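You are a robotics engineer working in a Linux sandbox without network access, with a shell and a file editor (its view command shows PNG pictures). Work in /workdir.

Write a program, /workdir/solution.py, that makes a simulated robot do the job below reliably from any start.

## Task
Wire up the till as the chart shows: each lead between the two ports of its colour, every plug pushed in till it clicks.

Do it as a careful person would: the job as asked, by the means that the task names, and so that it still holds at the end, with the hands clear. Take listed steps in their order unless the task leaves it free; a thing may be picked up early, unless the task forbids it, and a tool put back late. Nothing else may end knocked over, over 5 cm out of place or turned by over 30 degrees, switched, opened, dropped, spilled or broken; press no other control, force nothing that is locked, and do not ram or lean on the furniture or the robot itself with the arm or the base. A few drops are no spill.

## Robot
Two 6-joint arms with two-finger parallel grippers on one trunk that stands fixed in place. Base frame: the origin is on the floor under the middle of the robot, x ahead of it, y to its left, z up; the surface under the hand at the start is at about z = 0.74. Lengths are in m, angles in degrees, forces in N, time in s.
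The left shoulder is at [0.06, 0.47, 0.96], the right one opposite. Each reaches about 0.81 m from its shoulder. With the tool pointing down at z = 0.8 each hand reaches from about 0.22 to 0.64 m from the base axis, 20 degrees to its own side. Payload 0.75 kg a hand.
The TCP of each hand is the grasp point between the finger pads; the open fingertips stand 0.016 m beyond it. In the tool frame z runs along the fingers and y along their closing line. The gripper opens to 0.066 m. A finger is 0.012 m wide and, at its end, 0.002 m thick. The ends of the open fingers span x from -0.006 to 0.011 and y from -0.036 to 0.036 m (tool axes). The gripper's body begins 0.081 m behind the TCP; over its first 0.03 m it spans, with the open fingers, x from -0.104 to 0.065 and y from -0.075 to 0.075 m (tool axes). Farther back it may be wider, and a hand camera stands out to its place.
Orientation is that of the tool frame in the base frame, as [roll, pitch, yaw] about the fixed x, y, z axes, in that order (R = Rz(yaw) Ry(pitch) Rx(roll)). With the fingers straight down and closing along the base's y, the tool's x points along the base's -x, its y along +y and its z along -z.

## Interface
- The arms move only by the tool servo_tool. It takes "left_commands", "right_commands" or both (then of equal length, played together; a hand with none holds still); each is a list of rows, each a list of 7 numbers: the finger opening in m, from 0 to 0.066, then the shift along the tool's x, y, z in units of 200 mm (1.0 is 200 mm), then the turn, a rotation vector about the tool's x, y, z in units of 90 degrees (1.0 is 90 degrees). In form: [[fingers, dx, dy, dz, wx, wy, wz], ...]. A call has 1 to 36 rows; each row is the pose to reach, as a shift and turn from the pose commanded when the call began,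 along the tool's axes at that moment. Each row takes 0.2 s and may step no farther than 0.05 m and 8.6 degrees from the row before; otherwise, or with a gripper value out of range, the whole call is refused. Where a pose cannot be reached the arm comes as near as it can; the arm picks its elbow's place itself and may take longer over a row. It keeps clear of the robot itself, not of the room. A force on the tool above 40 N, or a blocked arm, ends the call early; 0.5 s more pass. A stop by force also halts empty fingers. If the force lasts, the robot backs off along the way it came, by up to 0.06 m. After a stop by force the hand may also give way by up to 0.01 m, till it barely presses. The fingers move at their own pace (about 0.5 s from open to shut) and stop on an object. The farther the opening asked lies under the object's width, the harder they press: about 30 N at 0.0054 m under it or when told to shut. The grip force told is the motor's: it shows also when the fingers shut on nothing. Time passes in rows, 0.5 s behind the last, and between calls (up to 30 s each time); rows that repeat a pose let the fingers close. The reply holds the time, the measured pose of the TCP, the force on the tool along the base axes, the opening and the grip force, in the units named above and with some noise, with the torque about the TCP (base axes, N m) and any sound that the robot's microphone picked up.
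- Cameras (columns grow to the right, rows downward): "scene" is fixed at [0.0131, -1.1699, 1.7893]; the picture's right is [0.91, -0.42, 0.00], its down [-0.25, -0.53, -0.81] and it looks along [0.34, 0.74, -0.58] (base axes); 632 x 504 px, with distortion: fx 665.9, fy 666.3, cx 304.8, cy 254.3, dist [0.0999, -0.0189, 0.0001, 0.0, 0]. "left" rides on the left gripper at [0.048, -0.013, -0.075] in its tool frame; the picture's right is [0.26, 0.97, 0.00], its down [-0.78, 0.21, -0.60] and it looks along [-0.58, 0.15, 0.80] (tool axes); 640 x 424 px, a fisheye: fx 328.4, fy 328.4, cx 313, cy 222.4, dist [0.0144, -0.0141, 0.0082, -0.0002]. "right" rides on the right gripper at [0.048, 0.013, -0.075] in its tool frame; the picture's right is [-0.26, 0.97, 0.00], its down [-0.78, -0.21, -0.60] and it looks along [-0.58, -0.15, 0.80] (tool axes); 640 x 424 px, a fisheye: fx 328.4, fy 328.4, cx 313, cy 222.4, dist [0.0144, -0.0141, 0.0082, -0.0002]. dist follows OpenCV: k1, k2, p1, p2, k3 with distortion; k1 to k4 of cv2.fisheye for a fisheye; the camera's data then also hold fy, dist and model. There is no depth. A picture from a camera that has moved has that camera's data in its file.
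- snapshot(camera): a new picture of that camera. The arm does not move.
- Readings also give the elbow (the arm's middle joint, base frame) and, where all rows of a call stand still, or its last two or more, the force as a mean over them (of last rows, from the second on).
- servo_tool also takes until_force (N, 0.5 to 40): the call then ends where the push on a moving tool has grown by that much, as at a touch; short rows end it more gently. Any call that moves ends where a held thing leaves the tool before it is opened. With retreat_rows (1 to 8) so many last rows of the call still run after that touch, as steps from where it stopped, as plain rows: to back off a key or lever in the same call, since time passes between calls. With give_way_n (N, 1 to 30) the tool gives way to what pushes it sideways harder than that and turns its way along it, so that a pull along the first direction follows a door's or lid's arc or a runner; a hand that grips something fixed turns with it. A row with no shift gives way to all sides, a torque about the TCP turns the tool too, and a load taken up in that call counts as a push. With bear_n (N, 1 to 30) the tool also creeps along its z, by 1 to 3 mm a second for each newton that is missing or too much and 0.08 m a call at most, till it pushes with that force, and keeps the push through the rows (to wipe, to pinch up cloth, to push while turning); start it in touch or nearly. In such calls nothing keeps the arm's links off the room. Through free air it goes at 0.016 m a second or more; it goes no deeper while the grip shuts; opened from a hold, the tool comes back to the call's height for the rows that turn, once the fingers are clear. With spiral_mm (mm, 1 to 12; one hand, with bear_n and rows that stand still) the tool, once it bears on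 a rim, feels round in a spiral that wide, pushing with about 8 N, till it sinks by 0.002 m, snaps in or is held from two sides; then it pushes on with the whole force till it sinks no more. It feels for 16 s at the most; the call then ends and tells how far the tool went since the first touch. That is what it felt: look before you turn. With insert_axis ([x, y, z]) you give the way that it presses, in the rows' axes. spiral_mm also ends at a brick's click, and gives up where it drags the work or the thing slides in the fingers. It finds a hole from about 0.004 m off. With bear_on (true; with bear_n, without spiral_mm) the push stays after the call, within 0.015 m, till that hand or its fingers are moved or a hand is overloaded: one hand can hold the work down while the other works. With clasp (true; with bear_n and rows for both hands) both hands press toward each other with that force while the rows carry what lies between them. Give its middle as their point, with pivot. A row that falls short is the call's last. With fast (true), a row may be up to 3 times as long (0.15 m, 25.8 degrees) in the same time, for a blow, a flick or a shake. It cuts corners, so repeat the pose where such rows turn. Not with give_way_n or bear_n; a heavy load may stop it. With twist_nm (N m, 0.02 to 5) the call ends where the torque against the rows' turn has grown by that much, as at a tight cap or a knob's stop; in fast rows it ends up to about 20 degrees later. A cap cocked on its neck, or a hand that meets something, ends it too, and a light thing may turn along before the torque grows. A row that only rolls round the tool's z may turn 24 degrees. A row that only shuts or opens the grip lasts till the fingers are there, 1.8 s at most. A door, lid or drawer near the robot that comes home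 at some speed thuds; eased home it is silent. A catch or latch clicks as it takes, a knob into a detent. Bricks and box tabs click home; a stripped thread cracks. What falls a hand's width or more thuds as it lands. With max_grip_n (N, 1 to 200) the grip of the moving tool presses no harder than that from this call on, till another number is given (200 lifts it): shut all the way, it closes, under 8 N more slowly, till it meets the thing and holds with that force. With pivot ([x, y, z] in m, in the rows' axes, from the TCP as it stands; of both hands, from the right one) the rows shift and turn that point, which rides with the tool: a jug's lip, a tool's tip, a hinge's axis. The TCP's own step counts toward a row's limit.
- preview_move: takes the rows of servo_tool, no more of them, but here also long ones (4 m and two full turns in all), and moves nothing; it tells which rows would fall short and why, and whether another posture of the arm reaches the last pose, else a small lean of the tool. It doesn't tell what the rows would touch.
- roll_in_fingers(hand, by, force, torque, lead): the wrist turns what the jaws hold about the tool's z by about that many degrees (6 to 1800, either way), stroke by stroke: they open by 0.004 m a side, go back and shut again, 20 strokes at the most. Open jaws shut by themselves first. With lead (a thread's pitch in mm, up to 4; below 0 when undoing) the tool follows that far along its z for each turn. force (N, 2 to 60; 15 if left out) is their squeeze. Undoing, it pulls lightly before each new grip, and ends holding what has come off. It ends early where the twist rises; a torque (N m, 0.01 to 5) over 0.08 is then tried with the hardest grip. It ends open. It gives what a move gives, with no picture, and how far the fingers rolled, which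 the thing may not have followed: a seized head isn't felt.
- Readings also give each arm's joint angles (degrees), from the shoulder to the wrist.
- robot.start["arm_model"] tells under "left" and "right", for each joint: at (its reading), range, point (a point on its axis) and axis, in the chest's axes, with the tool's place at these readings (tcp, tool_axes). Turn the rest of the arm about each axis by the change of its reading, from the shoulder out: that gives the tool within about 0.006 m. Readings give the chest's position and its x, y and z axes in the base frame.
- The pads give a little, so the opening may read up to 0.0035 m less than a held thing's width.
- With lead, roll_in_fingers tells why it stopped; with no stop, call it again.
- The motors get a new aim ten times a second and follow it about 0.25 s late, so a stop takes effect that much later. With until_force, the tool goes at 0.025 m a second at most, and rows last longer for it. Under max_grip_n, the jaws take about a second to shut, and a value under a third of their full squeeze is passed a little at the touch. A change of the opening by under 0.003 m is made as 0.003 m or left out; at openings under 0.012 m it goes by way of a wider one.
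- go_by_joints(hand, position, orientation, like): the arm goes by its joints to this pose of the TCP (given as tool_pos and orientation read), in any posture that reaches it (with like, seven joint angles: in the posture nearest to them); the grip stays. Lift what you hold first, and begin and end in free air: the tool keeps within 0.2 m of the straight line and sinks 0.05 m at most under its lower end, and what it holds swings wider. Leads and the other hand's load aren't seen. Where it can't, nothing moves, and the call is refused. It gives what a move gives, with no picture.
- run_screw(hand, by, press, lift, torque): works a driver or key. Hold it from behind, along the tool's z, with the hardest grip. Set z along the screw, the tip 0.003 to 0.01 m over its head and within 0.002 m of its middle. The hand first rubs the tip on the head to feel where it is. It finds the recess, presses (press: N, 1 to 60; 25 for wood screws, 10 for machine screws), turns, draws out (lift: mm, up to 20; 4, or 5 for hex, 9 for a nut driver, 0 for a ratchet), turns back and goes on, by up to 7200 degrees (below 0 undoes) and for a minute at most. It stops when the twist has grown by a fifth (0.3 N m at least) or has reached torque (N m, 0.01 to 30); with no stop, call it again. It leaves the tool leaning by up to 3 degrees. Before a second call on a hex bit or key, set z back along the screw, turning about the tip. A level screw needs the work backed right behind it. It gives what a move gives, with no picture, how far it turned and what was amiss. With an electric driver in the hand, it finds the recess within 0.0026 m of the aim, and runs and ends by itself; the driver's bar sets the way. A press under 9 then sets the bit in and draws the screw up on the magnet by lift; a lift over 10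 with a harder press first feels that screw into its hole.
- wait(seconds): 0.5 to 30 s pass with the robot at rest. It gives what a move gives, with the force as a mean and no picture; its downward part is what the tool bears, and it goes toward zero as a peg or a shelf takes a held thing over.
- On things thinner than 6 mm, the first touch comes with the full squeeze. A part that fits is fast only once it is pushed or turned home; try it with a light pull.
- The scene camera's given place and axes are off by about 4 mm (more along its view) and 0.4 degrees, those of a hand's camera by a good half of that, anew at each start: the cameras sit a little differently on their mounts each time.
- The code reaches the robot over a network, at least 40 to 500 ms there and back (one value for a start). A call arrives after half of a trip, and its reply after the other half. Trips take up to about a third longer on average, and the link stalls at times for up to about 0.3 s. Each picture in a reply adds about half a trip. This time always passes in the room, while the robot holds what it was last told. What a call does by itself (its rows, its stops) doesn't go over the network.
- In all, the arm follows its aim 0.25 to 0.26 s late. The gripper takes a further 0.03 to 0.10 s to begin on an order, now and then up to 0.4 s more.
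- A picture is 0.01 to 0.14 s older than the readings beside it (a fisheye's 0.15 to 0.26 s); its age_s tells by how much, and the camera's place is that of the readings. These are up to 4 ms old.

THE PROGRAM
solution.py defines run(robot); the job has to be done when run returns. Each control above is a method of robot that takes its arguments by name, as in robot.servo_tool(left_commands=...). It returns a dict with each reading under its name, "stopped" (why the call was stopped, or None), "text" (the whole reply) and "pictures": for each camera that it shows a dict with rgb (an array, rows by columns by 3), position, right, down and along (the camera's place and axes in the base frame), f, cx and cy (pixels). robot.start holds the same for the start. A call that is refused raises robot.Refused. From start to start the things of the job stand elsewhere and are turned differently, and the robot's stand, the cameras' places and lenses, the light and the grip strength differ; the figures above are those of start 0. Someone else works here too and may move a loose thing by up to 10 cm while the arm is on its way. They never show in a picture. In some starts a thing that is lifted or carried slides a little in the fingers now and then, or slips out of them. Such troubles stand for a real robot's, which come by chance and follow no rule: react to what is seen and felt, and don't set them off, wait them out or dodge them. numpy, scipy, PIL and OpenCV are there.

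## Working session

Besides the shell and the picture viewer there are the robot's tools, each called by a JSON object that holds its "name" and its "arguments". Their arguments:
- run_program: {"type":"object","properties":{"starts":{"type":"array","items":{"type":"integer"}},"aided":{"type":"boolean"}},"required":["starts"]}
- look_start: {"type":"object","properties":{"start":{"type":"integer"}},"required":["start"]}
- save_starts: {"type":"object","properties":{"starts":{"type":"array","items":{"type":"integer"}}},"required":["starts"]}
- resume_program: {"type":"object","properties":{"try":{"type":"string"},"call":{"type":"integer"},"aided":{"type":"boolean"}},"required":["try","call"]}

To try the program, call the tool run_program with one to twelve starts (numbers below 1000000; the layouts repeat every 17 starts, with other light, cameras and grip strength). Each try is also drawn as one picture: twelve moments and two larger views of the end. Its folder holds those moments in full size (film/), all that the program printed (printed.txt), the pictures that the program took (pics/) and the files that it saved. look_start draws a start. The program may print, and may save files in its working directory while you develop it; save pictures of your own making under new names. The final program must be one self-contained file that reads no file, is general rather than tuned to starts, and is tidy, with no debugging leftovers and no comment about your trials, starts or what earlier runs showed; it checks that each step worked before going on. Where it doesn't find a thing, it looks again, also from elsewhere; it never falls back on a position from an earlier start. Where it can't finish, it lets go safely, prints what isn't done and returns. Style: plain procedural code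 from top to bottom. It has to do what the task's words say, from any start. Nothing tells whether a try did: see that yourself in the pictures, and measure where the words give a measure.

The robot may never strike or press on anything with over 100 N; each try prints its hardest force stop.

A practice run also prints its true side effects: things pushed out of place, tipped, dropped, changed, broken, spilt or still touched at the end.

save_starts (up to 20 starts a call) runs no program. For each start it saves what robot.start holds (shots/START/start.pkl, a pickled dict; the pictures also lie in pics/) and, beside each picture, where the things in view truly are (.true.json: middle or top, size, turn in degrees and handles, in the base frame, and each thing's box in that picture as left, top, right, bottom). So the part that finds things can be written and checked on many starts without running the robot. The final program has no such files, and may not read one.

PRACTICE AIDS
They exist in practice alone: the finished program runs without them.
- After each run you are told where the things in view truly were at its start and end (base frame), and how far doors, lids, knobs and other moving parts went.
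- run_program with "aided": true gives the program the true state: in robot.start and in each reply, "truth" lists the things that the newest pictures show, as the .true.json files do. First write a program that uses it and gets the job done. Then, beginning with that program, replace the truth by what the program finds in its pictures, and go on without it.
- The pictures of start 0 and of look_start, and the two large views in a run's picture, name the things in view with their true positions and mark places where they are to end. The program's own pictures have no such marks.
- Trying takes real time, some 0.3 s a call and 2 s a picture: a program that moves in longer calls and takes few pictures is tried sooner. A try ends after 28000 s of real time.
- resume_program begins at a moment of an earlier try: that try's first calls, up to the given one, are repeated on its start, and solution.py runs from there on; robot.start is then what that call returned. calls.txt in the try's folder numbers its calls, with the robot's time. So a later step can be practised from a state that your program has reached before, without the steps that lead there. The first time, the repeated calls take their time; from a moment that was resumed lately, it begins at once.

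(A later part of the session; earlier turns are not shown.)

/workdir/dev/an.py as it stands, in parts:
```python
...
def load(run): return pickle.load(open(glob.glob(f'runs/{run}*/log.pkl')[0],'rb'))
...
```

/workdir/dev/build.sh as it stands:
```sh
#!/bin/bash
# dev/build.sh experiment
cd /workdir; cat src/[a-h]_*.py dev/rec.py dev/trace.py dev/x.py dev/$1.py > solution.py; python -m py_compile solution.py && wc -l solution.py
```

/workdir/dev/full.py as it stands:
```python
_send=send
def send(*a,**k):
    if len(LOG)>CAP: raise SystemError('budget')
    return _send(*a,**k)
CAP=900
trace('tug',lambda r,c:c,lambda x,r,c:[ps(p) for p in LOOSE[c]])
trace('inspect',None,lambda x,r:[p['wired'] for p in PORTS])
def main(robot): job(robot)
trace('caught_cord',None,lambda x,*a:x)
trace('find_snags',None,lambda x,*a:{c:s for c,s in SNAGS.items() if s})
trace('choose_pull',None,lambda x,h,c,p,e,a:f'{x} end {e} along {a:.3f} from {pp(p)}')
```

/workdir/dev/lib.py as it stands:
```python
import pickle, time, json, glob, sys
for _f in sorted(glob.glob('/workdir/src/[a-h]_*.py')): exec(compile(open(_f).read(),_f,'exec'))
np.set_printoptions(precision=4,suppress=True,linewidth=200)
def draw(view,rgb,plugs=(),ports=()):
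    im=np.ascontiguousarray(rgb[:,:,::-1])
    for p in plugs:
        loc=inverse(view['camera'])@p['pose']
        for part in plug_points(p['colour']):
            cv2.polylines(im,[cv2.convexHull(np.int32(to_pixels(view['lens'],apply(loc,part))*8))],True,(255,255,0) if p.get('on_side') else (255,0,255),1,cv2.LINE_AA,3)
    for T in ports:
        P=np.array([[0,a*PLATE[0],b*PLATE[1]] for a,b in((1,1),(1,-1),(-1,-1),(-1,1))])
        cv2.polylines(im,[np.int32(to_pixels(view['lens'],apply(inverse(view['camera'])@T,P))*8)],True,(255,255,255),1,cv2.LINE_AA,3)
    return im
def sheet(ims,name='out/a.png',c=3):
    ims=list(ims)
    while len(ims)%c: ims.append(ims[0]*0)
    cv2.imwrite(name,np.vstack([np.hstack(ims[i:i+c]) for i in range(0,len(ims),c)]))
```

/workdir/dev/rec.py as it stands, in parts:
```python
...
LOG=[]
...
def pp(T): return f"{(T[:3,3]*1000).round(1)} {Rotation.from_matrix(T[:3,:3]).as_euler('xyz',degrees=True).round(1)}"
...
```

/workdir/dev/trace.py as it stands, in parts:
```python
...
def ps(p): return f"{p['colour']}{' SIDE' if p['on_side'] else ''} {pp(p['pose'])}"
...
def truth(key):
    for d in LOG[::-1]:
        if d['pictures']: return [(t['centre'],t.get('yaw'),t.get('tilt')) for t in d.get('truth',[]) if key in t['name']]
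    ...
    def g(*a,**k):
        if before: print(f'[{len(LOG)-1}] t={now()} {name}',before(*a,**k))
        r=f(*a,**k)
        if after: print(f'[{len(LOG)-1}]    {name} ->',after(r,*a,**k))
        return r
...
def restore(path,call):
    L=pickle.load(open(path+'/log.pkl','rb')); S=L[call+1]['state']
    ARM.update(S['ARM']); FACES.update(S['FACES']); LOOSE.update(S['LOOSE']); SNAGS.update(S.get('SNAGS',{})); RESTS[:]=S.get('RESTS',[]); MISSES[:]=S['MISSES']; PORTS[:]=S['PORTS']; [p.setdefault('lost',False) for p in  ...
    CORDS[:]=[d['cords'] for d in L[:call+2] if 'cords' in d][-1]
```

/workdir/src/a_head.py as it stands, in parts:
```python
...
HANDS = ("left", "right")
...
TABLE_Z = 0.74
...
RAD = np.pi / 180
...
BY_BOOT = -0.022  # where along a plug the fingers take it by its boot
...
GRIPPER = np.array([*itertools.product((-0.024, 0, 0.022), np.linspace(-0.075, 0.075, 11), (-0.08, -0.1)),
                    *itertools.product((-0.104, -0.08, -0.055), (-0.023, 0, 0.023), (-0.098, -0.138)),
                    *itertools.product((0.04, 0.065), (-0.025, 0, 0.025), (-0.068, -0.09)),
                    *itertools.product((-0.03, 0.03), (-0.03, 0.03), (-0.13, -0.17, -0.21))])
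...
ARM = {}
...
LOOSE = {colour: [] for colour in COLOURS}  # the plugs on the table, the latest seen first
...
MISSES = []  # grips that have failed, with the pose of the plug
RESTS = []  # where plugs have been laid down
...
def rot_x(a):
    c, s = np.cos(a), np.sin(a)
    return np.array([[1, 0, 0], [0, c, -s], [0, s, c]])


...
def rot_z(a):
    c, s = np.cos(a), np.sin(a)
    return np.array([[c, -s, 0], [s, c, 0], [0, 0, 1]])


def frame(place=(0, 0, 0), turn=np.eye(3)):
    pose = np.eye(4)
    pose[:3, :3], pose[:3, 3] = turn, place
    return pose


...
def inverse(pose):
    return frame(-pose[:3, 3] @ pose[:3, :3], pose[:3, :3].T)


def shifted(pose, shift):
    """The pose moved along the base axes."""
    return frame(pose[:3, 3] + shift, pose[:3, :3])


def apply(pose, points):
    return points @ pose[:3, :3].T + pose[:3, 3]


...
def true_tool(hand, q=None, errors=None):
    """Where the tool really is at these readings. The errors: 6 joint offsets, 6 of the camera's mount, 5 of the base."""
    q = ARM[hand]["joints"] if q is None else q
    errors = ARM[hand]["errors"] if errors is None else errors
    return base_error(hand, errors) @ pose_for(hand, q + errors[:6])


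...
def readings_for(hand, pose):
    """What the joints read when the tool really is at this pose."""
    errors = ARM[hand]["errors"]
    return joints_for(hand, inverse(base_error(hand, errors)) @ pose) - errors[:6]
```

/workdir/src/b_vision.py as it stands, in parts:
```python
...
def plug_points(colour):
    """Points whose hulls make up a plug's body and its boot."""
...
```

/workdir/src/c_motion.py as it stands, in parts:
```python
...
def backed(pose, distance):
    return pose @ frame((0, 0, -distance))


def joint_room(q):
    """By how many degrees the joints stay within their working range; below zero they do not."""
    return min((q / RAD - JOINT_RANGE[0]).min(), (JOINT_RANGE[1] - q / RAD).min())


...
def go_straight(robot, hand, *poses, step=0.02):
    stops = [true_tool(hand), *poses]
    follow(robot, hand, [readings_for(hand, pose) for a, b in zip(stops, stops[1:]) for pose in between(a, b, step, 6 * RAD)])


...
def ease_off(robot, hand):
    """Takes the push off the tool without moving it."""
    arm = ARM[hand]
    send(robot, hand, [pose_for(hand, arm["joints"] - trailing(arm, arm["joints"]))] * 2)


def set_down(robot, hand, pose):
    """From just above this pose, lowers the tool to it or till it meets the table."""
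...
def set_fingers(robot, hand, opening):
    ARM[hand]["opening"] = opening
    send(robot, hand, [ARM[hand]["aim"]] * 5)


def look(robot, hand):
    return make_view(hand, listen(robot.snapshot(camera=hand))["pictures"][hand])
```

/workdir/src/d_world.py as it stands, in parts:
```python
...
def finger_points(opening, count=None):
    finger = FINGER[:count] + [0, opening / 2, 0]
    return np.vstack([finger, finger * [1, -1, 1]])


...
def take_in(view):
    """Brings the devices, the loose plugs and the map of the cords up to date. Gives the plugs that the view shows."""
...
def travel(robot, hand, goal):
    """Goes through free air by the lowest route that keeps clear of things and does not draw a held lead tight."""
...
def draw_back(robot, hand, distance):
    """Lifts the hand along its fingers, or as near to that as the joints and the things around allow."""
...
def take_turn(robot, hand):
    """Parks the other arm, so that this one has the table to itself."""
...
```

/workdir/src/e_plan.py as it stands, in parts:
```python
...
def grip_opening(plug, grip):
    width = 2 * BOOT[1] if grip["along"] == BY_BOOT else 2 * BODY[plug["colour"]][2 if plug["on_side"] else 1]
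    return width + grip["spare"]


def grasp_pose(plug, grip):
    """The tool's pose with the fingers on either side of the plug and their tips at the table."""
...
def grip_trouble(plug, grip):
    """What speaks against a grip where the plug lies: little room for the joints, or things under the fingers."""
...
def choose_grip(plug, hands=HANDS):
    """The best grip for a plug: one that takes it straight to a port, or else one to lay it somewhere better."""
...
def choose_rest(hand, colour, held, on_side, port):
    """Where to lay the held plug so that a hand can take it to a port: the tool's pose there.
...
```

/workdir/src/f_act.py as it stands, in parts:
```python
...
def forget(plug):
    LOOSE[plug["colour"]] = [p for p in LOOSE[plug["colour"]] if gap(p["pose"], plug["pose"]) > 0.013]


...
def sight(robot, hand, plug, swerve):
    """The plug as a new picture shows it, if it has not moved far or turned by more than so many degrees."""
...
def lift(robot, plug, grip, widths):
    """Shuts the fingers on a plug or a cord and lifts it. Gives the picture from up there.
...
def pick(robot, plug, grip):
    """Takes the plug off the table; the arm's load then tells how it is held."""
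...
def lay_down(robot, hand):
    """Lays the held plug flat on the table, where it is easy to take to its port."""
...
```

```bash
cd /workdir && grep -vE "sight ->|check_load|caught_cord|pick ->" runs/064_start2/printed.txt | cut -c1-240 | head -90; cat dev/v.py dev/s.sh
```

```text
[0] t=897.6 pick blue SIDE [ 269.5 -131.2  748.4] [ 90.1  -0.3 -55. ] right t-10 l0 a-9 s14 -> None 4.6
[10] t=911.2 lay_down [-6.   0.8  6. ] tilt -9.5 side True firm True w 0.0118
[17]    lay_down -> ['red [182.1 109.3 749.8] [ -0.3   2.5 -93.9]', 'blue SIDE [290.9   6.9 747.8] [85.3  0.3  2.9]']
[17] t=926.2 pick blue SIDE [290.9   6.9 747.8] [85.3  0.3  2.9] left t0 l0 a-4 s14 -> None 3.5
[29] t=947.8 lay_down [-1.2  0.1  8.3] tilt 1.6 side True firm True w 0.0118
[36]    lay_down -> ['red [182.1 109.3 749.8] [ -0.3   2.5 -93.9]', 'blue SIDE [ 298.2 -129.1  747.9] [ 90.6  -0.6 -50.8]']
[36] t=960.7 pick blue SIDE [ 298.2 -129.1  747.9] [ 90.6  -0.6 -50.8] right t0 l0 a-4 s14 -> None 3.5
[47] t=981.4 lay_down [-1.   0.7  7.6] tilt 0.4 side True firm True w 0.0118
[54]    lay_down -> ['red [182.1 109.3 749.8] [ -0.3   2.5 -93.9]', 'blue [274.5 -31.7 747.6] [  6.6  -1.1 -13.9]']
[54] t=996.9 pick blue [274.5 -31.7 747.6] [  6.6  -1.1 -13.9] right t10 l0 a3 s14 -> till 0.8
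[64] t=1013.6 lay_down [0.6 0.9 6.8] tilt 2.2 side True firm True w 0.0118
[71]    lay_down -> ['red [182.1 109.3 749.8] [ -0.3   2.5 -93.9]', 'blue SIDE [ 346.1 -133.   746.9] [ 87.3  -0.2 -32.6]']
[71] t=1025.8 pick blue SIDE [ 346.1 -133.   746.9] [ 87.3  -0.2 -32.6] right t0 l0 a-4 s14 -> None 4.0
[81] t=1041.0 lay_down [-0.7  0.5  8.3] tilt -7.8 side True firm True w 0.012
[88]    lay_down -> ['red [182.1 109.3 749.8] [ -0.3   2.5 -93.9]', 'blue [ 275.7 -100.5  746.1] [  7.    0.2 -34.1]']
[88] t=1056.4 pick blue [ 275.7 -100.5  746.1] [  7.    0.2 -34.1] right t10 l0 a3 s14 -> till 1.3
[99] t=1075.1 lay_down [-5.1  1.   6.3] tilt -10.0 side True firm True w 0.0118
[106]    lay_down -> ['red [182.1 109.3 749.8] [ -0.3   2.5 -93.9]']
[106] t=1088.8 tug red
Trying again: the red cord is not where it was.
[109] t=1103.5 tug red
[111]    choose_pull -> [0.06 0.02 0.  ] end [0.1838 0.1342 0.7509] along 0.116 from [227.4 233.5 758.9] [-168.5   29.5   60.3]
[122]    tug -> ['red [169.   77.9 744.5] [  -2.     3.  -117.1]']
Trying again: the red lead had to be moved first.
[122] t=1123.6 pick red [169.   77.9 744.5] [  -2.     3.  -117.1] left t45 l-30 a-22 s14 -> None 10.7
Trying again: the left hand cannot take the red plug well.
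[124] t=1128.8 tug red
[126]    choose_pull -> [0.06 0.04 0.  ] end [0.1832 0.1046 0.7459] along 0.104 from [232.4 194.3 756.4] [180.   40.   56.5]
   [129] !! stopped=stopped in row 1 (left hand): the force on the tool passed its limit at 50 N (the readings are from after the stop); the commanded pose is now the measured one heard=None ['stopped in row 1 (left hand): the force on the 
Trying again: the left arm was held up.
[132] t=1147.8 tug red
Trying again: the red lead cannot be taken.
[134] t=1153.0 search red
[139] t=1168.8 pick blue SIDE [ 294.7 -134.2  749. ] [ 85.7  -0.4 -16.7] right t0 l0 a-4 s14 -> None 3.5
[149] t=1184.0 lay_down [-0.3  0.9  7.7] tilt -0.2 side True firm True w 0.0118
[157]    lay_down -> ['red [174.7  82.7 747.4] [  -0.5   -0.6 -115.1]', 'blue SIDE [311.8   7.6 748.2] [88.6  0.7 14.7]']
[157] t=1199.9 pick blue SIDE [311.8   7.6 748.2] [88.6  0.7 14.7] right t0 l0 a-4 s14 -> None 3.5
[167] t=1217.5 lay_down [-0.2  0.8  7.2] tilt 0.3 side True firm True w 0.0118
[174]    lay_down -> ['red [174.7  82.7 747.4] [  -0.5   -0.6 -115.1]', 'blue SIDE [337.5 -96.3 746.7] [ 88.8  -0.8 -14.8]']
[174] t=1229.5 pick blue SIDE [337.5 -96.3 746.7] [ 88.8  -0.8 -14.8] right t0 l0 a-4 s14 -> None 3.5
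[185] t=1246.1 lay_down [0.1 1.  6.7] tilt 2.1 side True firm True w 0.012
[192]    lay_down -> ['red [174.7  82.7 747.4] [  -0.5   -0.6 -115.1]', 'blue SIDE [289.2  48.  748.9] [87.5  0.9 28.9]']
[192] t=1259.8 pick blue SIDE [289.2  48.  748.9] [87.5  0.9 28.9] left t0 l0 a-4 s14 -> None 3.5
[203] t=1283.3 lay_down [-0.9  0.1  8.4] tilt 2.4 side True firm True w 0.0118
[210]    lay_down -> ['red [173.8  82.6 749.1] [  -0.4   -2.4 -114.8]', 'blue SIDE [306.9 -49.9 748.9] [90.2  0.8 -7.7]']
[210] t=1298.4 pick blue SIDE [306.9 -49.9 748.9] [90.2  0.8 -7.7] right t0 l0 a-4 s14 -> None 3.5
[221] t=1321.1 lay_down [-0.3  1.   6.8] tilt 1.9 side True firm True w 0.0118
[228]    lay_down -> ['red [173.8  82.6 749.1] [  -0.4   -2.4 -114.8]', 'blue [290.2 -71.4 748.7] [ 5.6 -3.7 -6. ]']
[228] t=1336.1 pick blue [290.2 -71.4 748.7] [ 5.6 -3.7 -6. ] right t15 l0 a-4 s14 -> till 0.2
[239] t=1357.6 lay_down [-0.5  0.9  7.7] tilt 1.6 side True firm True w 0.0118
[246]    lay_down -> ['red [173.8  82.6 749.1] [  -0.4   -2.4 -114.8]', 'blue SIDE [ 360.2 -154.2  749.3] [76.5  0.  -7.4]']
[246] t=1370.5 pick blue SIDE [ 360.2 -154.2  749.3] [76.5  0.  -7.4] right t0 l0 a-4 s14 -> None 3.5
[256] t=1387.0 lay_down [0.6 0.5 6.6] tilt -0.4 side True firm True w 0.012
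[263]    lay_down -> ['red [173.8  82.6 749.1] [  -0.4   -2.4 -114.8]', 'blue SIDE [270.9 -32.9 749.6] [81.1  1.5 24.4]']
[263] t=1400.7 pick blue SIDE [270.9 -32.9 749.6] [81.1  1.5 24.4] left t0 l0 a-4 s14 -> None 3.5
[276] t=1426.8 lay_down [-1.8 -0.1  7.6] tilt 0.2 side True firm True w 0.012
[283]    lay_down -> ['red [172.8  79.4 749.3] [   0.5   -0.8 -116.3]', 'blue SIDE [ 289.6 -158.9  750.9] [ 81.2  -0.2 -23.5]']
[283] t=1440.2 pick red [172.8  79.4 749.3] [   0.5   -0.8 -116.3] left t45 l-30 a-22 s14 -> None 14.2
Trying again: the red plug is not where it was.
[289] t=1454.8 search red
[301] t=1487.6 pick blue SIDE [ 294.  -168.8  746.3] [ 53.4   2.8 -26.9] right t0 l0 a-4 s14 -> None 3.5
[312] t=1509.5 lay_down [-0.9  0.5  6.6] tilt -1.4 side True firm True w 0.012
[319]    lay_down -> ['red [171.9  82.3 747.3] [   0.8    1.6 -118.3]', 'blue SIDE [ 309.9 -114.   749.5] [80.2  0.3 -1.7]']
[319] t=1524.4 pick blue SIDE [ 309.9 -114.   749.5] [80.2  0.3 -1.7] right t0 l0 a-4 s14 -> None 3.5
[329] t=1541.4 lay_down [-1.1  0.7  7.2] tilt -2.0 side True firm True w 0.0118
[336]    lay_down -> ['red [171.9  82.3 747.3] [   0.8    1.6 -118.3]', 'blue SIDE [ 354.6 -131.8  747.5] [81.  -1.1 -0.3]']
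[336] t=1553.7 pick blue SIDE [ 354.6 -131.8  747.5] [81.  -1.1 -0.3] right t0 l0 a-4 s14 -> None 4.0
[346] t=1569.6 lay_down [0.1 0.5 6.3] tilt -1.5 side True firm True w 0.012
[353]    lay_down -> ['red [171.9  82.3 747.3] [   0.8    1.6 -118.3]', 'blue SIDE [267.2   8.8 748.5] [87.8  1.1 28.7]']
[353] t=1583.3 pick blue SIDE [267.2   8.8 748.5] [87.8  1.1 28.7] left t0 l0 a-4 s14 -> None 3.5
[364] t=1607.0 lay_down [-1.9  0.   8.3] tilt 1.4 side True firm True w 0.0118
[371]    lay_down -> ['red [173.   80.  749.1] [  -0.6   -1.1 -116.5]', 'blue SIDE [ 270.6 -127.8  749.3] [ 83.2   0.1 -21.7]']
[371] t=1620.8 pick red [173.   80.  749.1] [  -0.6   -1.1 -116.5] left t45 l-30 a-22 s8 -> None 13.3
Trying again: the left hand cannot take the red plug well.
[373] t=1629.4 pick blue SIDE [ 270.6 -127.8  749.3] [ 83.2   0.1 -21.7] right t-10 l0 a-9 s14 -> None 4.6
[384] t=1652.5 lay_down [-5.4  1.1  5.9] tilt -9.3 side True firm True w 0.012
[390]    lay_down -> ['red [170.5  80.2 746. ] [  -0.5   -0.6 -117.5]', 'blue SIDE [270.5  46.9 748.1] [87.1  1.2 29. ]']
[390] t=1665.0 pick red [170.5  80.2 746. ] [  -0.5   -0.6 -117.5] left t35 l-30 a-22 s8 -> None 17.7
Trying again: the red plug is not where it was.
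[397] t=1685.7 search red
[409] t=1718.8 pick blue [268.8  49.8 744.6] [10.6 -0.8 28.8] right t10 l0 a3 s14 -> till 0.9
[420] t=1740.6 lay_down [-0.3  0.9  7.1] tilt 1.1 side True firm True w 0.0118
[427]    lay_down -> ['red [172.2  82.  747.6] [   1.4    1.4 -118.3]', 'blue SIDE [384.6 -49.3 747.9] [83.9 -1.1 24.6]']
[427] t=1753.1 pick blue SIDE [384.6 -49.3 747.9] [83.9 -1.1 24.6] right t10 l0 a-4 s14 -> None 3.7
[437] t=1766.0 lay_down [0.3 0.7 9.4] tilt 11.2 side True firm True w 0.0118
[444]    lay_down -> ['red [172.2  82.  747.6] [   1.4    1.4 -118.3]', 'blue SIDE [267.2  74.7 749.1] [88.8  1.4 39.8]']
[444] t=1780.2 pick blue SIDE [267.2  74.7 749.1] [88.8  1.4 39.8] left t0 l0 a-4 s14 -> None 3.5
[455] t=1801.4 lay_down [-1.   0.1  8.4] tilt 1.4 side True firm True w 0.0118
[463]    lay_down -> ['red [172.5  81.4 748.6] [   1.5   -0.5 -116.8]', 'blue SIDE [343.4  -3.4 751.8] [  74.9   -2.6 -121. ]']
[463] t=1822.3 pick blue SIDE [343.4  -3.4 751.8] [  74.9   -2.6 -121. ] left t0 l0 a-4 s14 -> None 3.5
# view logged pictures: dev/v.py RUN i j k ...
exec(open('dev/an.py').read())
L=load(sys.argv[1]); ims=[]
for i in map(int,sys.argv[2:]):
    while not L[i]['pictures']: i+=1
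    v,rgb=getview(L,i); rgb=np.uint8(255*(rgb/255.)**0.75)
    im=draw(v,rgb,[p for ps in LOOSE.values() for p in ps],[port_pose(p) for p in PORTS if p['device'] in FACES and apply(inverse(v['camera']),port_pose(p)[:3,3])[2]>0.02])
    cv2.putText(im,f'{i} {v["hand"]}',(5,20),0,0.7,(255,255,255),2); ims.append(im)
sheet(ims,c=min(len(ims),2 if len(ims)<=4 else 3))
#!/bin/bash
# short story of a run
cd /workdir; d=$(ls -d runs/${1}* | tail -1); echo $d; grep -E "t=[0-9.]+ (pick|tug|search|find_again|plug_in)|Trying|!! stopped=stopped|reach|MOVED|PRESS|pop|Not done|Giving|lay_down ->|snags" $d/printed.txt | sed -E 's/ +/ /g; s/t=[0-9.]+ //; s/Trying again: /  X /; s/\[ /[/g' | awk -v a=${2:-0} -v b=${3:-9999} '{ if (match($0,/\[[0-9]+\]/)) n=substr($0,RSTART+1,RLENGTH-2)+0; if (n>=a && n<=b) print }' | cut -c1-${4:-150}
```

View /workdir/runs/064_start2/film.png

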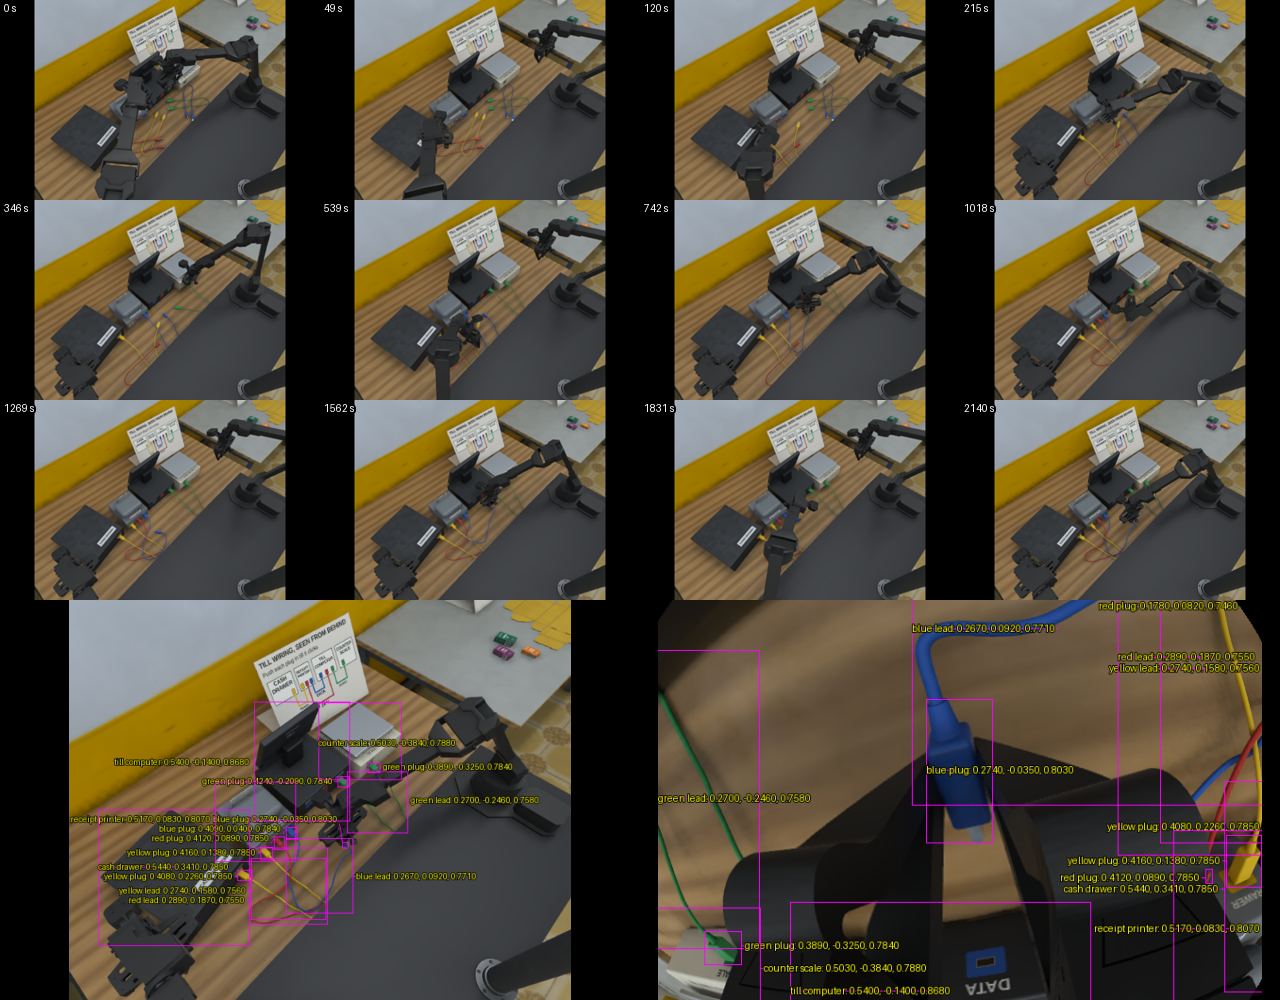

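```bash
cd /workdir && cat > dev/e30.py <<'EOF'
exec(open('/workdir/dev/full.py').read())
def let_go(robot, hand, opening):
    look(robot,hand); print('at',len(LOG)-1,pp(true_tool(hand)),ARM[hand]['force'],truth('blue plug'))
    ease_off(robot, hand)
    ARM[hand]["load"] = None
    for o in (0.016,0.021,opening):
        set_fingers(robot, hand, o); look(robot,hand); print('open',o,len(LOG)-1,pp(true_tool(hand)),truth('blue plug'))
    for k in range(2):
        draw_back(robot, hand, 0.008); look(robot,hand); print('back',len(LOG)-1,truth('blue plug'))
    draw_back(robot, hand, 0.05)
    take_in(look(robot, hand))
def main(robot):
    restore('/workdir/runs/045_start2',428); MISSES.clear()
    for k in range(2):
        plug=LOOSE['blue'][0]; grip=choose_grip(plug); pick(robot,plug,grip); lay_down(robot,grip['hand'])
EOF
dev/build.sh e30
```

```text
1781 solution.py
```

{"name": "resume_program", "arguments": {"try": "045_start2", "call": 428, "aided": true}}

```text
start 2: the program ran to its end; ended at 977 s after 57 calls; force stops 0; side effects: none; picture: runs/065_start2/film.png
truly, at the start (base frame, m): yellow lead middle [0.303, 0.096, 0.743]; yellow plug middle [0.338, -0.047, 0.746], turned -157.0 degrees; yellow plug middle [0.382, -0.028, 0.746], turned -157.0 degrees; red lead middle [0.325, 0.211, 0.744]; red plug middle [0.223, 0.107, 0.747], turned 145.0 degrees; red plug middle [0.263, 0.079, 0.748], turned 142.0 degrees; blue lead middle [0.324, -0.272, 0.745]; blue plug middle [0.211, -0.171, 0.747], turned 42.0 degrees; blue plug middle [0.248, -0.16, 0.749], turned 156.0 degrees; green lead middle [0.28, -0.256, 0.743]; green plug middle [0.346, -0.127, 0.746], turned -37.0 degrees; green plug middle [0.393, -0.163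, 0.746], turned -39.0 degrees; till computer middle [0.54, -0.14, 0.868], turned -90.0 degrees; receipt printer middle [0.512, 0.083, 0.807], turned -95.0 degrees; cash drawer middle [0.544, 0.341, 0.785], turned -79.0 degrees; counter scale middle [0.503, -0.384, 0.788], turned -92.0 degrees
truly, at the end (base frame, m): yellow lead middle [0.272, 0.165, 0.757]; yellow plug middle [0.414, 0.136, 0.785], turned -91.0 degrees; yellow plug middle [0.408, 0.227, 0.785], turned -78.0 degrees; red lead middle [0.263, 0.178, 0.754]; red plug middle [0.411, 0.087, 0.785], turned -93.0 degrees; blue lead middle [0.277, 0.053, 0.755]; blue plug middle [0.408, 0.038, 0.784], turned -97.0 degrees; blue plug middle [0.307, -0.127, 0.748], turned 74.0 degrees; green lead middle [0.269, -0.252, 0.76]; green plug middle [0.424, -0.21, 0.785], turned -90.0 degrees; green plug middle [0.389, -0.325, 0.784], turned -93.0 degrees; till computer middle [0.54, -0.14, 0.868], turned -90.0 degrees; receipt printer middle [0.516, 0.082, 0.807], turned -93.0 degrees; counter scale middle [0.503, -0.384, 0.788], turned -92.0 degrees
rue [-1.6  0.7  7.2] tilt 0.8 side True firm False w 0.0118
[10]    pick -> [-1.6  0.7  7.2] tilt 0.8 side True firm True w 0.0118
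[10] t=911.1 lay_down [-1.6  0.7  7.2] tilt 0.8 side True firm True w 0.0118
at 15 [290.2  -6.  760.4] [ 132.8    0.5 -160.6] [-5.07 -7.42  4.95] [([0.408, 0.038, 0.784], -97.0, 92), ([0.295, 0.002, 0.756], -70.0, 90)]
open 0.016 18 [293.3  -3.3 762.9] [ 132.5    1.2 -160.8] [([0.408, 0.038, 0.784], -97.0, 92), ([0.296, 0.013, 0.748], -177.0, 90)]
open 0.021 20 [293.2  -3.4 762.6] [ 132.6    1.1 -160.8] [([0.408, 0.038, 0.784], -97.0, 92), ([0.297, 0.011, 0.748], 113.0, 90)]
open 0.029 22 [293.1  -3.4 762.5] [ 132.6    1.1 -160.8] [([0.408, 0.038, 0.784], -97.0, 92), ([0.297, 0.011, 0.748], 113.0, 90)]
back 24 [([0.408, 0.038, 0.784], -97.0, 92), ([0.297, 0.011, 0.748], 113.0, 90)]
back 26 [([0.408, 0.038, 0.784], -97.0, 92), ([0.297, 0.011, 0.748], 113.0, 90)]
[28]    lay_down -> ['red [182.1 109.3 749.8] [ -0.3   2.5 -93.9]', 'blue SIDE [292.    9.6 748.1] [85.9  0.4  9.6]']
[28] t=934.5 pick blue SIDE [292.    9.6 748.1] [85.9  0.4  9.6] left t0 l0 a-4 s14 -> None 3.5
[31]    sight -> blue SIDE [291.6  11.2 747.7] [90.4 -1.3  9.3] rim 0.085 [([0.408, 0.038, 0.784], -97.0, 92), ([0.297, 0.011, 0.748], 113.0, 90)]
[33]    sight -> blue SIDE [291.8  11.4 748.6] [92.4  1.1 10. ] rim 0.069 [([0.408, 0.038, 0.784], -97.0, 92), ([0.297, 0.011, 0.748], 113.0, 90)]
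[40]    caught_cord -> False
[40]    check_load -> True [-0.4 -0.   8.2] tilt 1.9 side True firm False w 0.0118
[40]    pick -> [-0.4 -0.   8.2] tilt 1.9 side True firm True w 0.0118
[40] t=956.4 lay_down [-0.4 -0.   8.2] tilt 1.9 side True firm True w 0.0118
at 44 [ 309.7 -113.7  761.4] [-132.7    0.8 -178.1] [-5.79  9.63  6.45] [([0.408, 0.038, 0.784], -97.0, 92), ([0.317, -0.12, 0.754], 93.0, 91)]
open 0.016 47 [ 310.8 -116.   762.9] [-132.4    1.1 -178.2] [([0.408, 0.038, 0.784], -97.0, 92), ([0.317, -0.126, 0.753], 52.0, 81)]
open 0.021 49 [ 311.2 -115.6  761.9] [-132.6    1.  -178. ] [([0.408, 0.038, 0.784], -97.0, 92), ([0.316, -0.126, 0.752], 50.0, 86)]
open 0.029 51 [ 311.4 -117.3  764.6] [-132.2    0.7 -177.7] [([0.408, 0.038, 0.784], -97.0, 92), ([0.307, -0.127, 0.748], 74.0, 90)]
back 53 [([0.408, 0.038, 0.784], -97.0, 92), ([0.307, -0.127, 0.748], 74.0, 90)]
back 55 [([0.408, 0.038, 0.784], -97.0, 92), ([0.307, -0.127, 0.748], 74.0, 90)]
[57]    lay_down -> ['red [182.1 109.3 749.8] [ -0.3   2.5 -93.9]', 'blue SIDE [ 301.1 -129.1  748.7] [ 89.9   0.3 -47.5]']
```

```bash
cd /workdir && cat > dev/crop.py <<'EOF'
exec(open('dev/an.py').read())
L=load(sys.argv[1]); ims=[]
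for i in map(int,sys.argv[2:]):
    while not L[i]['pictures']: i+=1
    (h,p),=L[i]['pictures'].items(); rgb=cv2.imdecode(p['png'],1); im=np.ascontiguousarray(np.uint8(255*(rgb[20:320,160:460,::-1]/255.)**0.6))
    cv2.putText(im,f'{i} {h}',(5,20),0,0.6,(255,255,255),2); ims.append(im)
sheet(ims,c=min(len(ims),5))
EOF
python dev/crop.py 065 15 18 20 22 28 44 47 49 51 57
```

```text
(no output)
```

View /workdir/out/a.png

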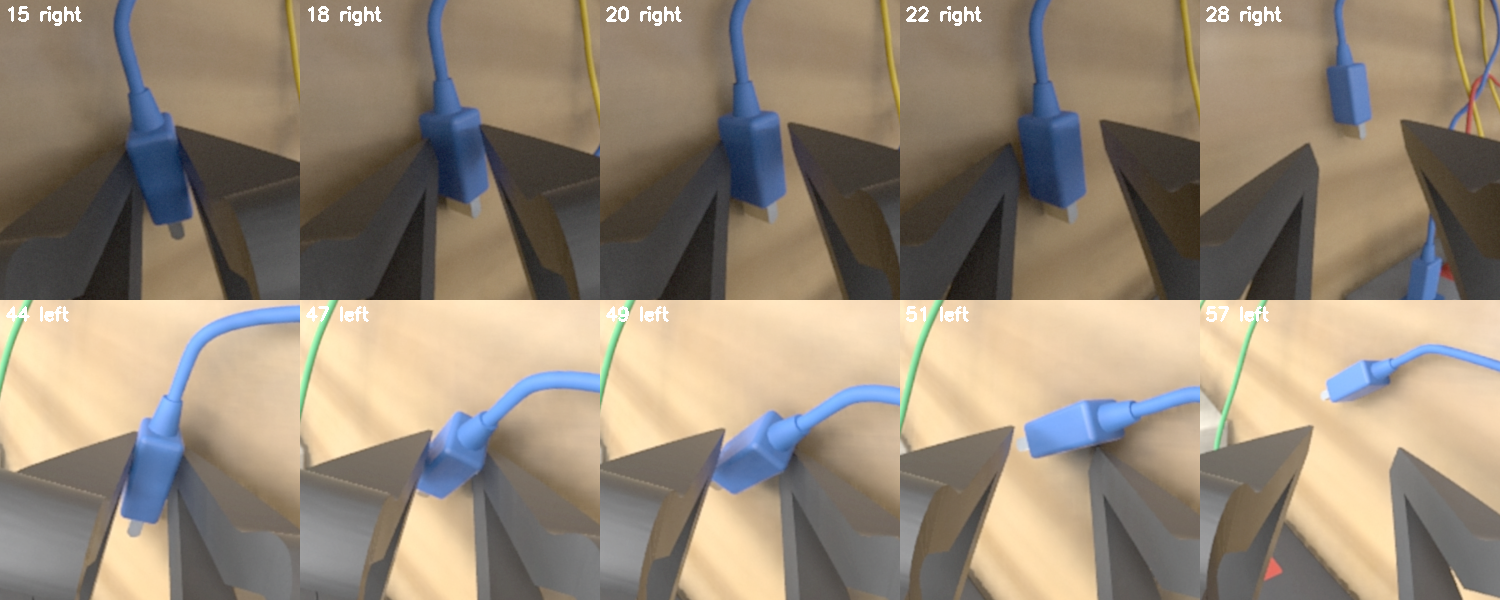

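```bash
cd /workdir && grep -c "lay_down.*side True" runs/0[2-4]*/printed.txt | grep -v ":0"; cat > dev/e31.py <<'EOF'
exec(open('/workdir/dev/full.py').read())
def pop():
    L=open('/workdir/dev/queue.txt').read().strip().split('\n'); open('/workdir/dev/queue.txt','w').write('\n'.join(L[1:])+'\n'); print('VARIANT',L[0]); return eval('dict('+L[0]+')')
def main(robot):
    restore('/workdir/runs/045_start2',428); MISSES.clear()
    for lean in (30,-30):
        plug=LOOSE['blue'][0]; hand='right'; arm=ARM[hand]
        grip=dict(hand=hand,tilt=0,lean=lean,reverse=False,along=BY_BOOT,spare=0.008,port=None)
        print('trouble',grip_trouble(plug,grip))
        arm['opening']=grip_opening(plug,grip); travel(robot,hand,backed(grasp_pose(plug,grip),0.07)); plug=sight(robot,hand,plug,180)
        go_straight(robot, hand, backed(grasp_pose(plug, grip), 0.022)); plug=sight(robot,hand,plug,20)
        lift(robot,plug,grip,(0.003,0.022)); forget(plug)
        held=inverse(grasp_pose(plug,grip))@plug['pose']; held[1,3]=0; print('w',arm['width'],pp(held),len(LOG)-1)
        spot=(0.30,-0.08,-20*RAD)
        pose=frame([spot[0],spot[1],TABLE_Z],rot_z(spot[2])@rot_x(np.sign(plug['pose'][2,1])*np.pi/2-np.sign(lean)*78*RAD))@inverse(held)
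        lows=[apply(pose, finger_points(arm['width']))[:, 2].min(), apply(pose, GRIPPER)[:, 2].min() - 0.006,apply(pose @ held, plug_points('blue')[0])[:, 2].min()]
        print(np.array(lows)-TABLE_Z); rest=shifted(pose,(0,0,TABLE_Z-min(lows))); print(pp(rest),joint_room(readings_for(hand,rest)))
        travel(robot,hand,shifted(rest,(0,0,0.045))); go_straight(robot,hand,shifted(rest,(0,0,0.005)),step=0.012); set_down(robot,hand,shifted(rest,(0,0,-0.002)))
        look(robot,hand); print('at',len(LOG)-1,pp(true_tool(hand)),ARM[hand]['force'],truth('blue plug'))
        ARM[hand]["load"] = None
        for o in (0.013,0.018):
            set_fingers(robot, hand, o); look(robot,hand); print('open',o,len(LOG)-1,pp(true_tool(hand)),truth('blue plug'))
        ease_off(robot,hand); draw_back(robot, hand, 0.06)
        take_in(look(robot, hand)); print('back',len(LOG)-1,truth('blue plug'),[ps(p) for p in LOOSE['blue']])
        robot.wait(seconds=10); take_in(look(robot, hand)); print('later',len(LOG)-1,truth('blue plug'),[ps(p) for p in LOOSE['blue']])
        if not LOOSE['blue'][0]['on_side']: break
EOF
dev/build.sh e31
```

```text
runs/044_start10/printed.txt:22
runs/044_start2/printed.txt:1
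runs/045_start10/printed.txt:4
runs/045_start2/printed.txt:17
1792 solution.py
```

{"name": "resume_program", "arguments": {"try": "045_start2", "call": 428, "aided": true}}

```text
start 2: the program ran to its end; ended at 911 s after 4 calls; force stops 0; side effects: none; picture: runs/066_start2/film.png
truly, at the start (base frame, m): yellow lead middle [0.303, 0.096, 0.743]; yellow plug middle [0.338, -0.047, 0.746], turned -157.0 degrees; yellow plug middle [0.382, -0.028, 0.746], turned -157.0 degrees; red lead middle [0.325, 0.211, 0.744]; red plug middle [0.223, 0.107, 0.747], turned 145.0 degrees; red plug middle [0.263, 0.079, 0.748], turned 142.0 degrees; blue lead middle [0.324, -0.272, 0.745]; blue plug middle [0.211, -0.171, 0.747], turned 42.0 degrees; blue plug middle [0.248, -0.16, 0.749], turned 156.0 degrees; green lead middle [0.28, -0.256, 0.743]; green plug middle [0.346, -0.127, 0.746], turned -37.0 degrees; green plug middle [0.393, -0.163, 0.746], turned -39.0 degrees; till computer middle [0.54, -0.14, 0.868], turned -90.0 degrees; receipt printer middle [0.512, 0.083, 0.807], turned -95.0 degrees; cash drawer middle [0.544, 0.341, 0.785], turned -79.0 degrees; counter scale middle [0.503, -0.384, 0.788], turned -92.0 degrees
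truly, at the end (base frame, m): yellow lead middle [0.272, 0.165, 0.757]; yellow plug middle [0.414, 0.136, 0.785], turned -91.0 degrees; yellow plug middle [0.408, 0.227, 0.785], turned -78.0 degrees; red lead middle [0.264, 0.178, 0.753]; red plug middle [0.187, 0.07, 0.747], turned -177.0 degrees; red plug middle [0.411, 0.086, 0.785], turned -92.0 degrees; blue lead middle [0.269, 0.055, 0.755]; blue plug middle [0.408, 0.038, 0.784], turned -97.0 degrees; blue plug middle [0.276, -0.13, 0.748], turned 65.0 degrees; green lead middle [0.269, -0.252, 0.76]; green plug middle [0.424, -0.21, 0.785], turned -90.0 degrees; green plug middle [0.389, -0.325, 0.784], turned -93.0 degrees; till computer middle [0.54, -0.14, 0.868], turned -90.0 degrees; receipt printer middle [0.516, 0.082, 0.807], turned -93.0 degrees; cash drawer middle [0.544, 0.341, 0.785], turned -79.0 degrees; counter scale middle [0.503, -0.384, 0.788], turned -92.0 degrees
trouble inf
[3]    sight -> blue SIDE [ 268.7 -132.4  748.2] [ 89.4   0.6 -54.6] rim 0.071 [([0.408, 0.038, 0.784], -97.0, 92), ([0.276, -0.13, 0.748], 65.0, 90)]
   [4] !! stopped=None heard=None ["right hand out of reach, approached as far as the arm can: row 1 (row 1: the arm would meet the robot's body; short by 0.008 m and 0.0 degrees)"]
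Traceback (most recent call last):
  File "solution.py", line 1685, in run
    try: main(Rec(robot))
         ~~~~^^^^^^^^^^^^
  File "solution.py", line 1777, in main
    go_straight(robot, hand, backed(grasp_pose(plug, grip), 0.022)); plug=sight(robot,hand,plug,20)
    ~~~~~~~~~~~^^^^^^^^^^^^^^^^^^^^^^^^^^^^^^^^^^^^^^^^^^^^^^^^^^^^
  File "solution.py", line 672, in go_straight
    follow(robot, hand, [readings_for(hand, pose) for a, b in zip(stops, stops[1:]) for pose in between(a, b, step, 6 * RAD)])
    ~~~~~~^^^^^^^^^^^^^^^^^^^^^^^^^^^^^^^^^^^^^^^^^^^^^^^^^^^^^^^^^^^^^^^^^^^^^^^^^^^^^^^^^^^^^^^^^^^^^^^^^^^^^^^^^^^^^^^^^^^^
  File "solution.py", line 664, in follow
    send(robot, hand, aims + aims[-1:] * 2)
    ~~~~^^^^^^^^^^^^^^^^^^^^^^^^^^^^^^^^^^^
  File "<string>", line 4, in send
  File "solution.py", line 650, in send
    raise RuntimeError(f"the {hand} arm was held up")
RuntimeError: the right arm was held up
```

```bash
cd /workdir && dev/s.sh 044_start10 0 9999 130 | grep -E "SIDE|plug_in" | head -40; dev/s.sh 045_start10 0 9999 130 | grep -E "SIDE|plug_in" | head -30; sed -i "s/    for lean in (30,-30):/    plug=LOOSE['blue'][0]; grip=choose_grip(plug); pick(robot,plug,grip); lay_down(robot,grip['hand'])\n    for lean in (30,-30):/; s/grip=dict(hand=hand,tilt=0,/grip=dict(hand=hand,tilt=10,/; s/spot=(0.30,-0.08,-20\*RAD)/spot=(0.33,-0.06,-20*RAD)/" dev/e31.py; dev/build.sh e31
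```

```text
[86] plug_in right till blue room 20
[125] plug_in left cash drawer yellow room 22
[160] plug_in right printer red room 6
[199] plug_in right till red room 28
[233] pick blue SIDE [279.4 -239.2 747.7] [76.9 -8.1 53.8] right t10 l0 a9 s8 -> None 5.1
[243] plug_in right printer blue room 21
[267] pick green SIDE [279.4 -183.9 749.6] [96.3 -0.2 73.5] right t0 l0 a-4 s14 -> None 3.5
[284] lay_down -> ['yellow [408.4 1.1 746.7] [0.2 0.3 4.2]', 'green [309.3 -27.4 743.7] [1.7 -1.2 47.3]', 'green SIDE [346. -223.4
[297] plug_in left printer yellow room 5
[334] plug_in right till green room 12
[361] pick green SIDE [346. -223.4 749.9] [90.3 -1.4 52.7] right t0 l0 a-4 s14 -> None 3.5
[374] plug_in right scale green room 7
[402] pick yellow SIDE [301.9 117.9 748.9] [89.9 -0.5 -46.4] left t0 l0 a-4 s14 -> None 3.5
[407] pick yellow SIDE [315.8 66.7 748.9] [90.7 1.4 -18.4] right t-20 l38 a-4 s8 -> None 6.6
[75] plug_in left cash drawer yellow room 20
[119] plug_in right till blue room 20
[163] plug_in right till red room 26
[206] plug_in right printer red room 11
[241] pick blue SIDE [279.4 -241.9 747.9] [75.6 -7.2 53.4] right t0 l0 a9 s8 -> None 4.9
[257] pick green SIDE [346. -222.1 748.4] [91.8 -2.4 49.2] right t0 l0 a-4 s14 -> None 3.5
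[274] lay_down -> ['yellow [380. 18.7 747. ] [1.7 1.4 -97.1]', 'blue [281.4 -215.1 746.4] [-6.8 -2.1 -108.4]', 'green SIDE [397.5 
[274] pick green SIDE [397.5 -207. 749. ] [92.5 0.2 50.5] right t15 l0 a-4 s14 -> None 3.8
[292] lay_down -> ['yellow [380. 18.7 747. ] [1.7 1.4 -97.1]', 'blue [281.4 -215.1 746.4] [-6.8 -2.1 -108.4]', 'green SIDE [398.1 
[292] pick green SIDE [398.1 -164.3 749.1] [91.5 0.6 62.9] right t0 l0 a-4 s14 -> None 3.5
[360] plug_in right scale green room 12
[406] lay_down -> ['yellow [384.6 137.6 749.3] [12.3 -3.1 3.7]', 'blue [281.4 -215.1 746.4] [-6.8 -2.1 -108.4]', 'green SIDE [278.
[406] pick green SIDE [278.7 -181.8 748.2] [88.3 -0.2 71.4] right t0 l0 a9 s14 -> None 4.4
[419] plug_in right printer blue room 22
[476] plug_in left printer yellow room 3
[682] plug_in right till green room 2
1793 solution.py
```

{"name": "resume_program", "arguments": {"try": "045_start2", "call": 428, "aided": true}}

```text
start 2: the program ran to its end; ended at 952 s after 31 calls; force stops 1, the hardest at 40 N; side effects: till blue lead b is still touched; picture: runs/067_start2/film.png
truly, at the start (base frame, m): yellow lead middle [0.303, 0.096, 0.743]; yellow plug middle [0.338, -0.047, 0.746], turned -157.0 degrees; yellow plug middle [0.382, -0.028, 0.746], turned -157.0 degrees; red lead middle [0.325, 0.211, 0.744]; red plug middle [0.223, 0.107, 0.747], turned 145.0 degrees; red plug middle [0.263, 0.079, 0.748], turned 142.0 degrees; blue lead middle [0.324, -0.272, 0.745]; blue plug middle [0.211, -0.171, 0.747], turned 42.0 degrees; blue plug middle [0.248, -0.16, 0.749], turned 156.0 degrees; green lead middle [0.28, -0.256, 0.743]; green plug middle [0.346, -0.127, 0.746], turned -37.0 degrees; green plug middle [0.393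, -0.163, 0.746], turned -39.0 degrees; till computer middle [0.54, -0.14, 0.868], turned -90.0 degrees; receipt printer middle [0.512, 0.083, 0.807], turned -95.0 degrees; cash drawer middle [0.544, 0.341, 0.785], turned -79.0 degrees; counter scale middle [0.503, -0.384, 0.788], turned -92.0 degrees
truly, at the end (base frame, m): yellow lead middle [0.272, 0.165, 0.757]; yellow plug middle [0.414, 0.136, 0.785], turned -91.0 degrees; yellow plug middle [0.408, 0.227, 0.785], turned -78.0 degrees; red lead middle [0.263, 0.178, 0.754]; red plug middle [0.187, 0.07, 0.747], turned -177.0 degrees; red plug middle [0.411, 0.087, 0.785], turned -93.0 degrees; blue lead middle [0.279, 0.067, 0.785]; blue plug middle [0.408, 0.038, 0.784], turned -97.0 degrees; blue plug middle [0.339, -0.063, 0.847], turned 73.0 degrees; green lead middle [0.269, -0.252, 0.76]; green plug middle [0.424, -0.21, 0.785], turned -90.0 degrees; green plug middle [0.389, -0.325, 0.784], turned -93.0 degrees; receipt printer middle [0.516, 0.082, 0.807], turned -93.0 degrees; till computer middle [0.54, -0.14, 0.868], turned -90.0 degrees; cash drawer middle [0.544, 0.341, 0.785], turned -79.0 degrees; counter scale middle [0.503, -0.384, 0.788], turned -92.0 degrees
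DE [ 270.  -132.9  747.6] [ 89.5  -1.7 -55.5] rim 0.086 [([0.408, 0.038, 0.784], -97.0, 92), ([0.276, -0.13, 0.748], 65.0, 90)]
[4]    sight -> blue SIDE [ 269.7 -132.6  748.5] [ 88.7   0.2 -55.6] rim 0.085 [([0.408, 0.038, 0.784], -97.0, 92), ([0.276, -0.13, 0.748], 65.0, 90)]
[11]    caught_cord -> False
[11]    check_load -> True [-1.3  0.7  7.4] tilt 0.6 side True firm False w 0.0118
[11]    pick -> [-1.3  0.7  7.4] tilt 0.6 side True firm True w 0.0118
[11] t=911.9 lay_down [-1.3  0.7  7.4] tilt 0.6 side True firm True w 0.0118
[20]    lay_down -> ['red [182.1 109.3 749.8] [ -0.3   2.5 -93.9]', 'blue [288.8   3.4 747.9] [ 4.3 -5.  -1.6]']
trouble inf
[22]    sight -> blue SIDE [290.6   1.6 749.1] [88.7 -0.2  3.3] rim 0.068 [([0.408, 0.038, 0.784], -97.0, 92), ([0.294, 0.004, 0.748], 107.0, 90)]
[24]    sight -> blue SIDE [291.2   2.9 747.5] [92.2 -4.4  2.6] rim 0.055 [([0.408, 0.038, 0.784], -97.0, 92), ([0.294, 0.004, 0.748], 107.0, 90)]
[30]    caught_cord -> False
w 0.0068 [-18.3   0.   17.4] [-117.5   -6.1  177.8] 30
[-0.0059 -0.006  -0.0077]
[315.3 -41.6 756.9] [-129.4    5.6  163.3] -18.49691533878294
   [31] !! stopped=stopped in row 28 (right hand): the force on the tool passed its limit at 40 N (the readings are from after the stop); the commanded pose is now the measured one heard=None ['right hand out of reach, approached as far as the arm can: row 27 (row 27: joint 2, 5 at its end (1 is at the shoulder); short by 0.007 m and 3.0 degrees)', 'stopped in row 28 (right hand): the force on the tool passed its limit at 40 N (the readings are from after the stop); the commanded pose is now the measured one']
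Traceback (most recent call last):
  File "solution.py", line 1685, in run
    try: main(Rec(robot))
         ~~~~^^^^^^^^^^^^
  File "solution.py", line 1785, in main
    travel(robot,hand,shifted(rest,(0,0,0.045))); go_straight(robot,hand,shifted(rest,(0,0,0.005)),step=0.012); set_down(robot,hand,shifted(rest,(0,0,-0.002)))
    ~~~~~~^^^^^^^^^^^^^^^^^^^^^^^^^^^^^^^^^^^^^^
  File "solution.py", line 928, in travel
    follow(robot, hand, min(routes, key=lambda route: route[0])[2])
    ~~~~~~^^^^^^^^^^^^^^^^^^^^^^^^^^^^^^^^^^^^^^^^^^^^^^^^^^^^^^^^^
  File "solution.py", line 664, in follow
    send(robot, hand, aims + aims[-1:] * 2)
    ~~~~^^^^^^^^^^^^^^^^^^^^^^^^^^^^^^^^^^^
  File "<string>", line 4, in send
  File "solution.py", line 650, in send
    raise RuntimeError(f"the {hand} arm was held up")
RuntimeError: the right arm was held up
```

```bash
cd /workdir && cat > dev/e31.py <<'EOF'
exec(open('/workdir/dev/full.py').read())
def pop():
    L=open('/workdir/dev/queue.txt').read().strip().split('\n'); open('/workdir/dev/queue.txt','w').write('\n'.join(L[1:])+'\n'); print('VARIANT',L[0]); return eval('dict('+L[0]+')')
TRUE_HELD=[None]
def tool_at_rest(colour, held, spot, roll):
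    pose = frame([spot[0], spot[1], TABLE_Z], rot_z(spot[2]) @ rot_x(roll)) @ inverse(held)
    lowest = min(apply(pose, finger_points(0.008))[:, 2].min(), apply(pose, GRIPPER)[:, 2].min() - 0.008,
                 apply(pose @ TRUE_HELD[0], plug_points(colour)[0])[:, 2].min())
    return shifted(pose, (0, 0, TABLE_Z + 0.0005 - lowest))
def main(robot):
    restore('/workdir/runs/045_start2',428); MISSES.clear()
    for want in (1,-1,1,-1):
        plug=LOOSE['blue'][0]
        grips=[dict(hand=h,tilt=t,lean=30*want,reverse=False,along=BY_BOOT,spare=0.008,port=None) for h in HANDS for t in (0,10,-10,20,-20)]
        grip=min(grips,key=lambda g:grip_trouble(plug,g)+0.02*abs(g['tilt'])); hand=grip['hand']; arm=ARM[hand]
        print('trouble',grip,grip_trouble(plug,grip))
        if grip_trouble(plug,grip)>50: continue
        take_turn(robot,hand)
        arm['opening']=grip_opening(plug,grip); travel(robot,hand,backed(grasp_pose(plug,grip),0.07)); plug=sight(robot,hand,plug,180)
        go_straight(robot, hand, backed(grasp_pose(plug, grip), 0.022)); plug=sight(robot,hand,plug,20)
        lift(robot,plug,grip,(0.003,0.022)); forget(plug)
        held=inverse(grasp_pose(plug,grip))@plug['pose']; held[1,3]=0; TRUE_HELD[0]=held; print('w',arm['width'],pp(held),len(LOG)-1)
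        RESTS[:]=[('blue',frame())]*(want>0)
        rest=choose_rest(hand,'blue',arm['load']['pose'],True,None); print(pp(rest),pp(rest@held))
        travel(robot,hand,shifted(rest,(0,0,0.045))); go_straight(robot,hand,shifted(rest,(0,0,0.005)),step=0.012); set_down(robot,hand,shifted(rest,(0,0,-0.002)))
        look(robot,hand); print('at',len(LOG)-1,pp(true_tool(hand)),ARM[hand]['force'],truth('blue plug'))
        ARM[hand]["load"] = None
        for o in (0.013,0.018):
            set_fingers(robot, hand, o); look(robot,hand); print('open',o,len(LOG)-1,pp(true_tool(hand)),truth('blue plug'))
        ease_off(robot,hand); draw_back(robot, hand, 0.06)
        take_in(look(robot, hand)); print('back',len(LOG)-1,truth('blue plug'),[ps(p) for p in LOOSE['blue']])
        robot.wait(seconds=10); take_in(look(robot, hand)); print('later',len(LOG)-1,truth('blue plug'),[ps(p) for p in LOOSE['blue']])
        if min(t[0][2] for t in truth('blue plug'))<0.7475: break
EOF
dev/build.sh e31
```

```text
1799 solution.py
```

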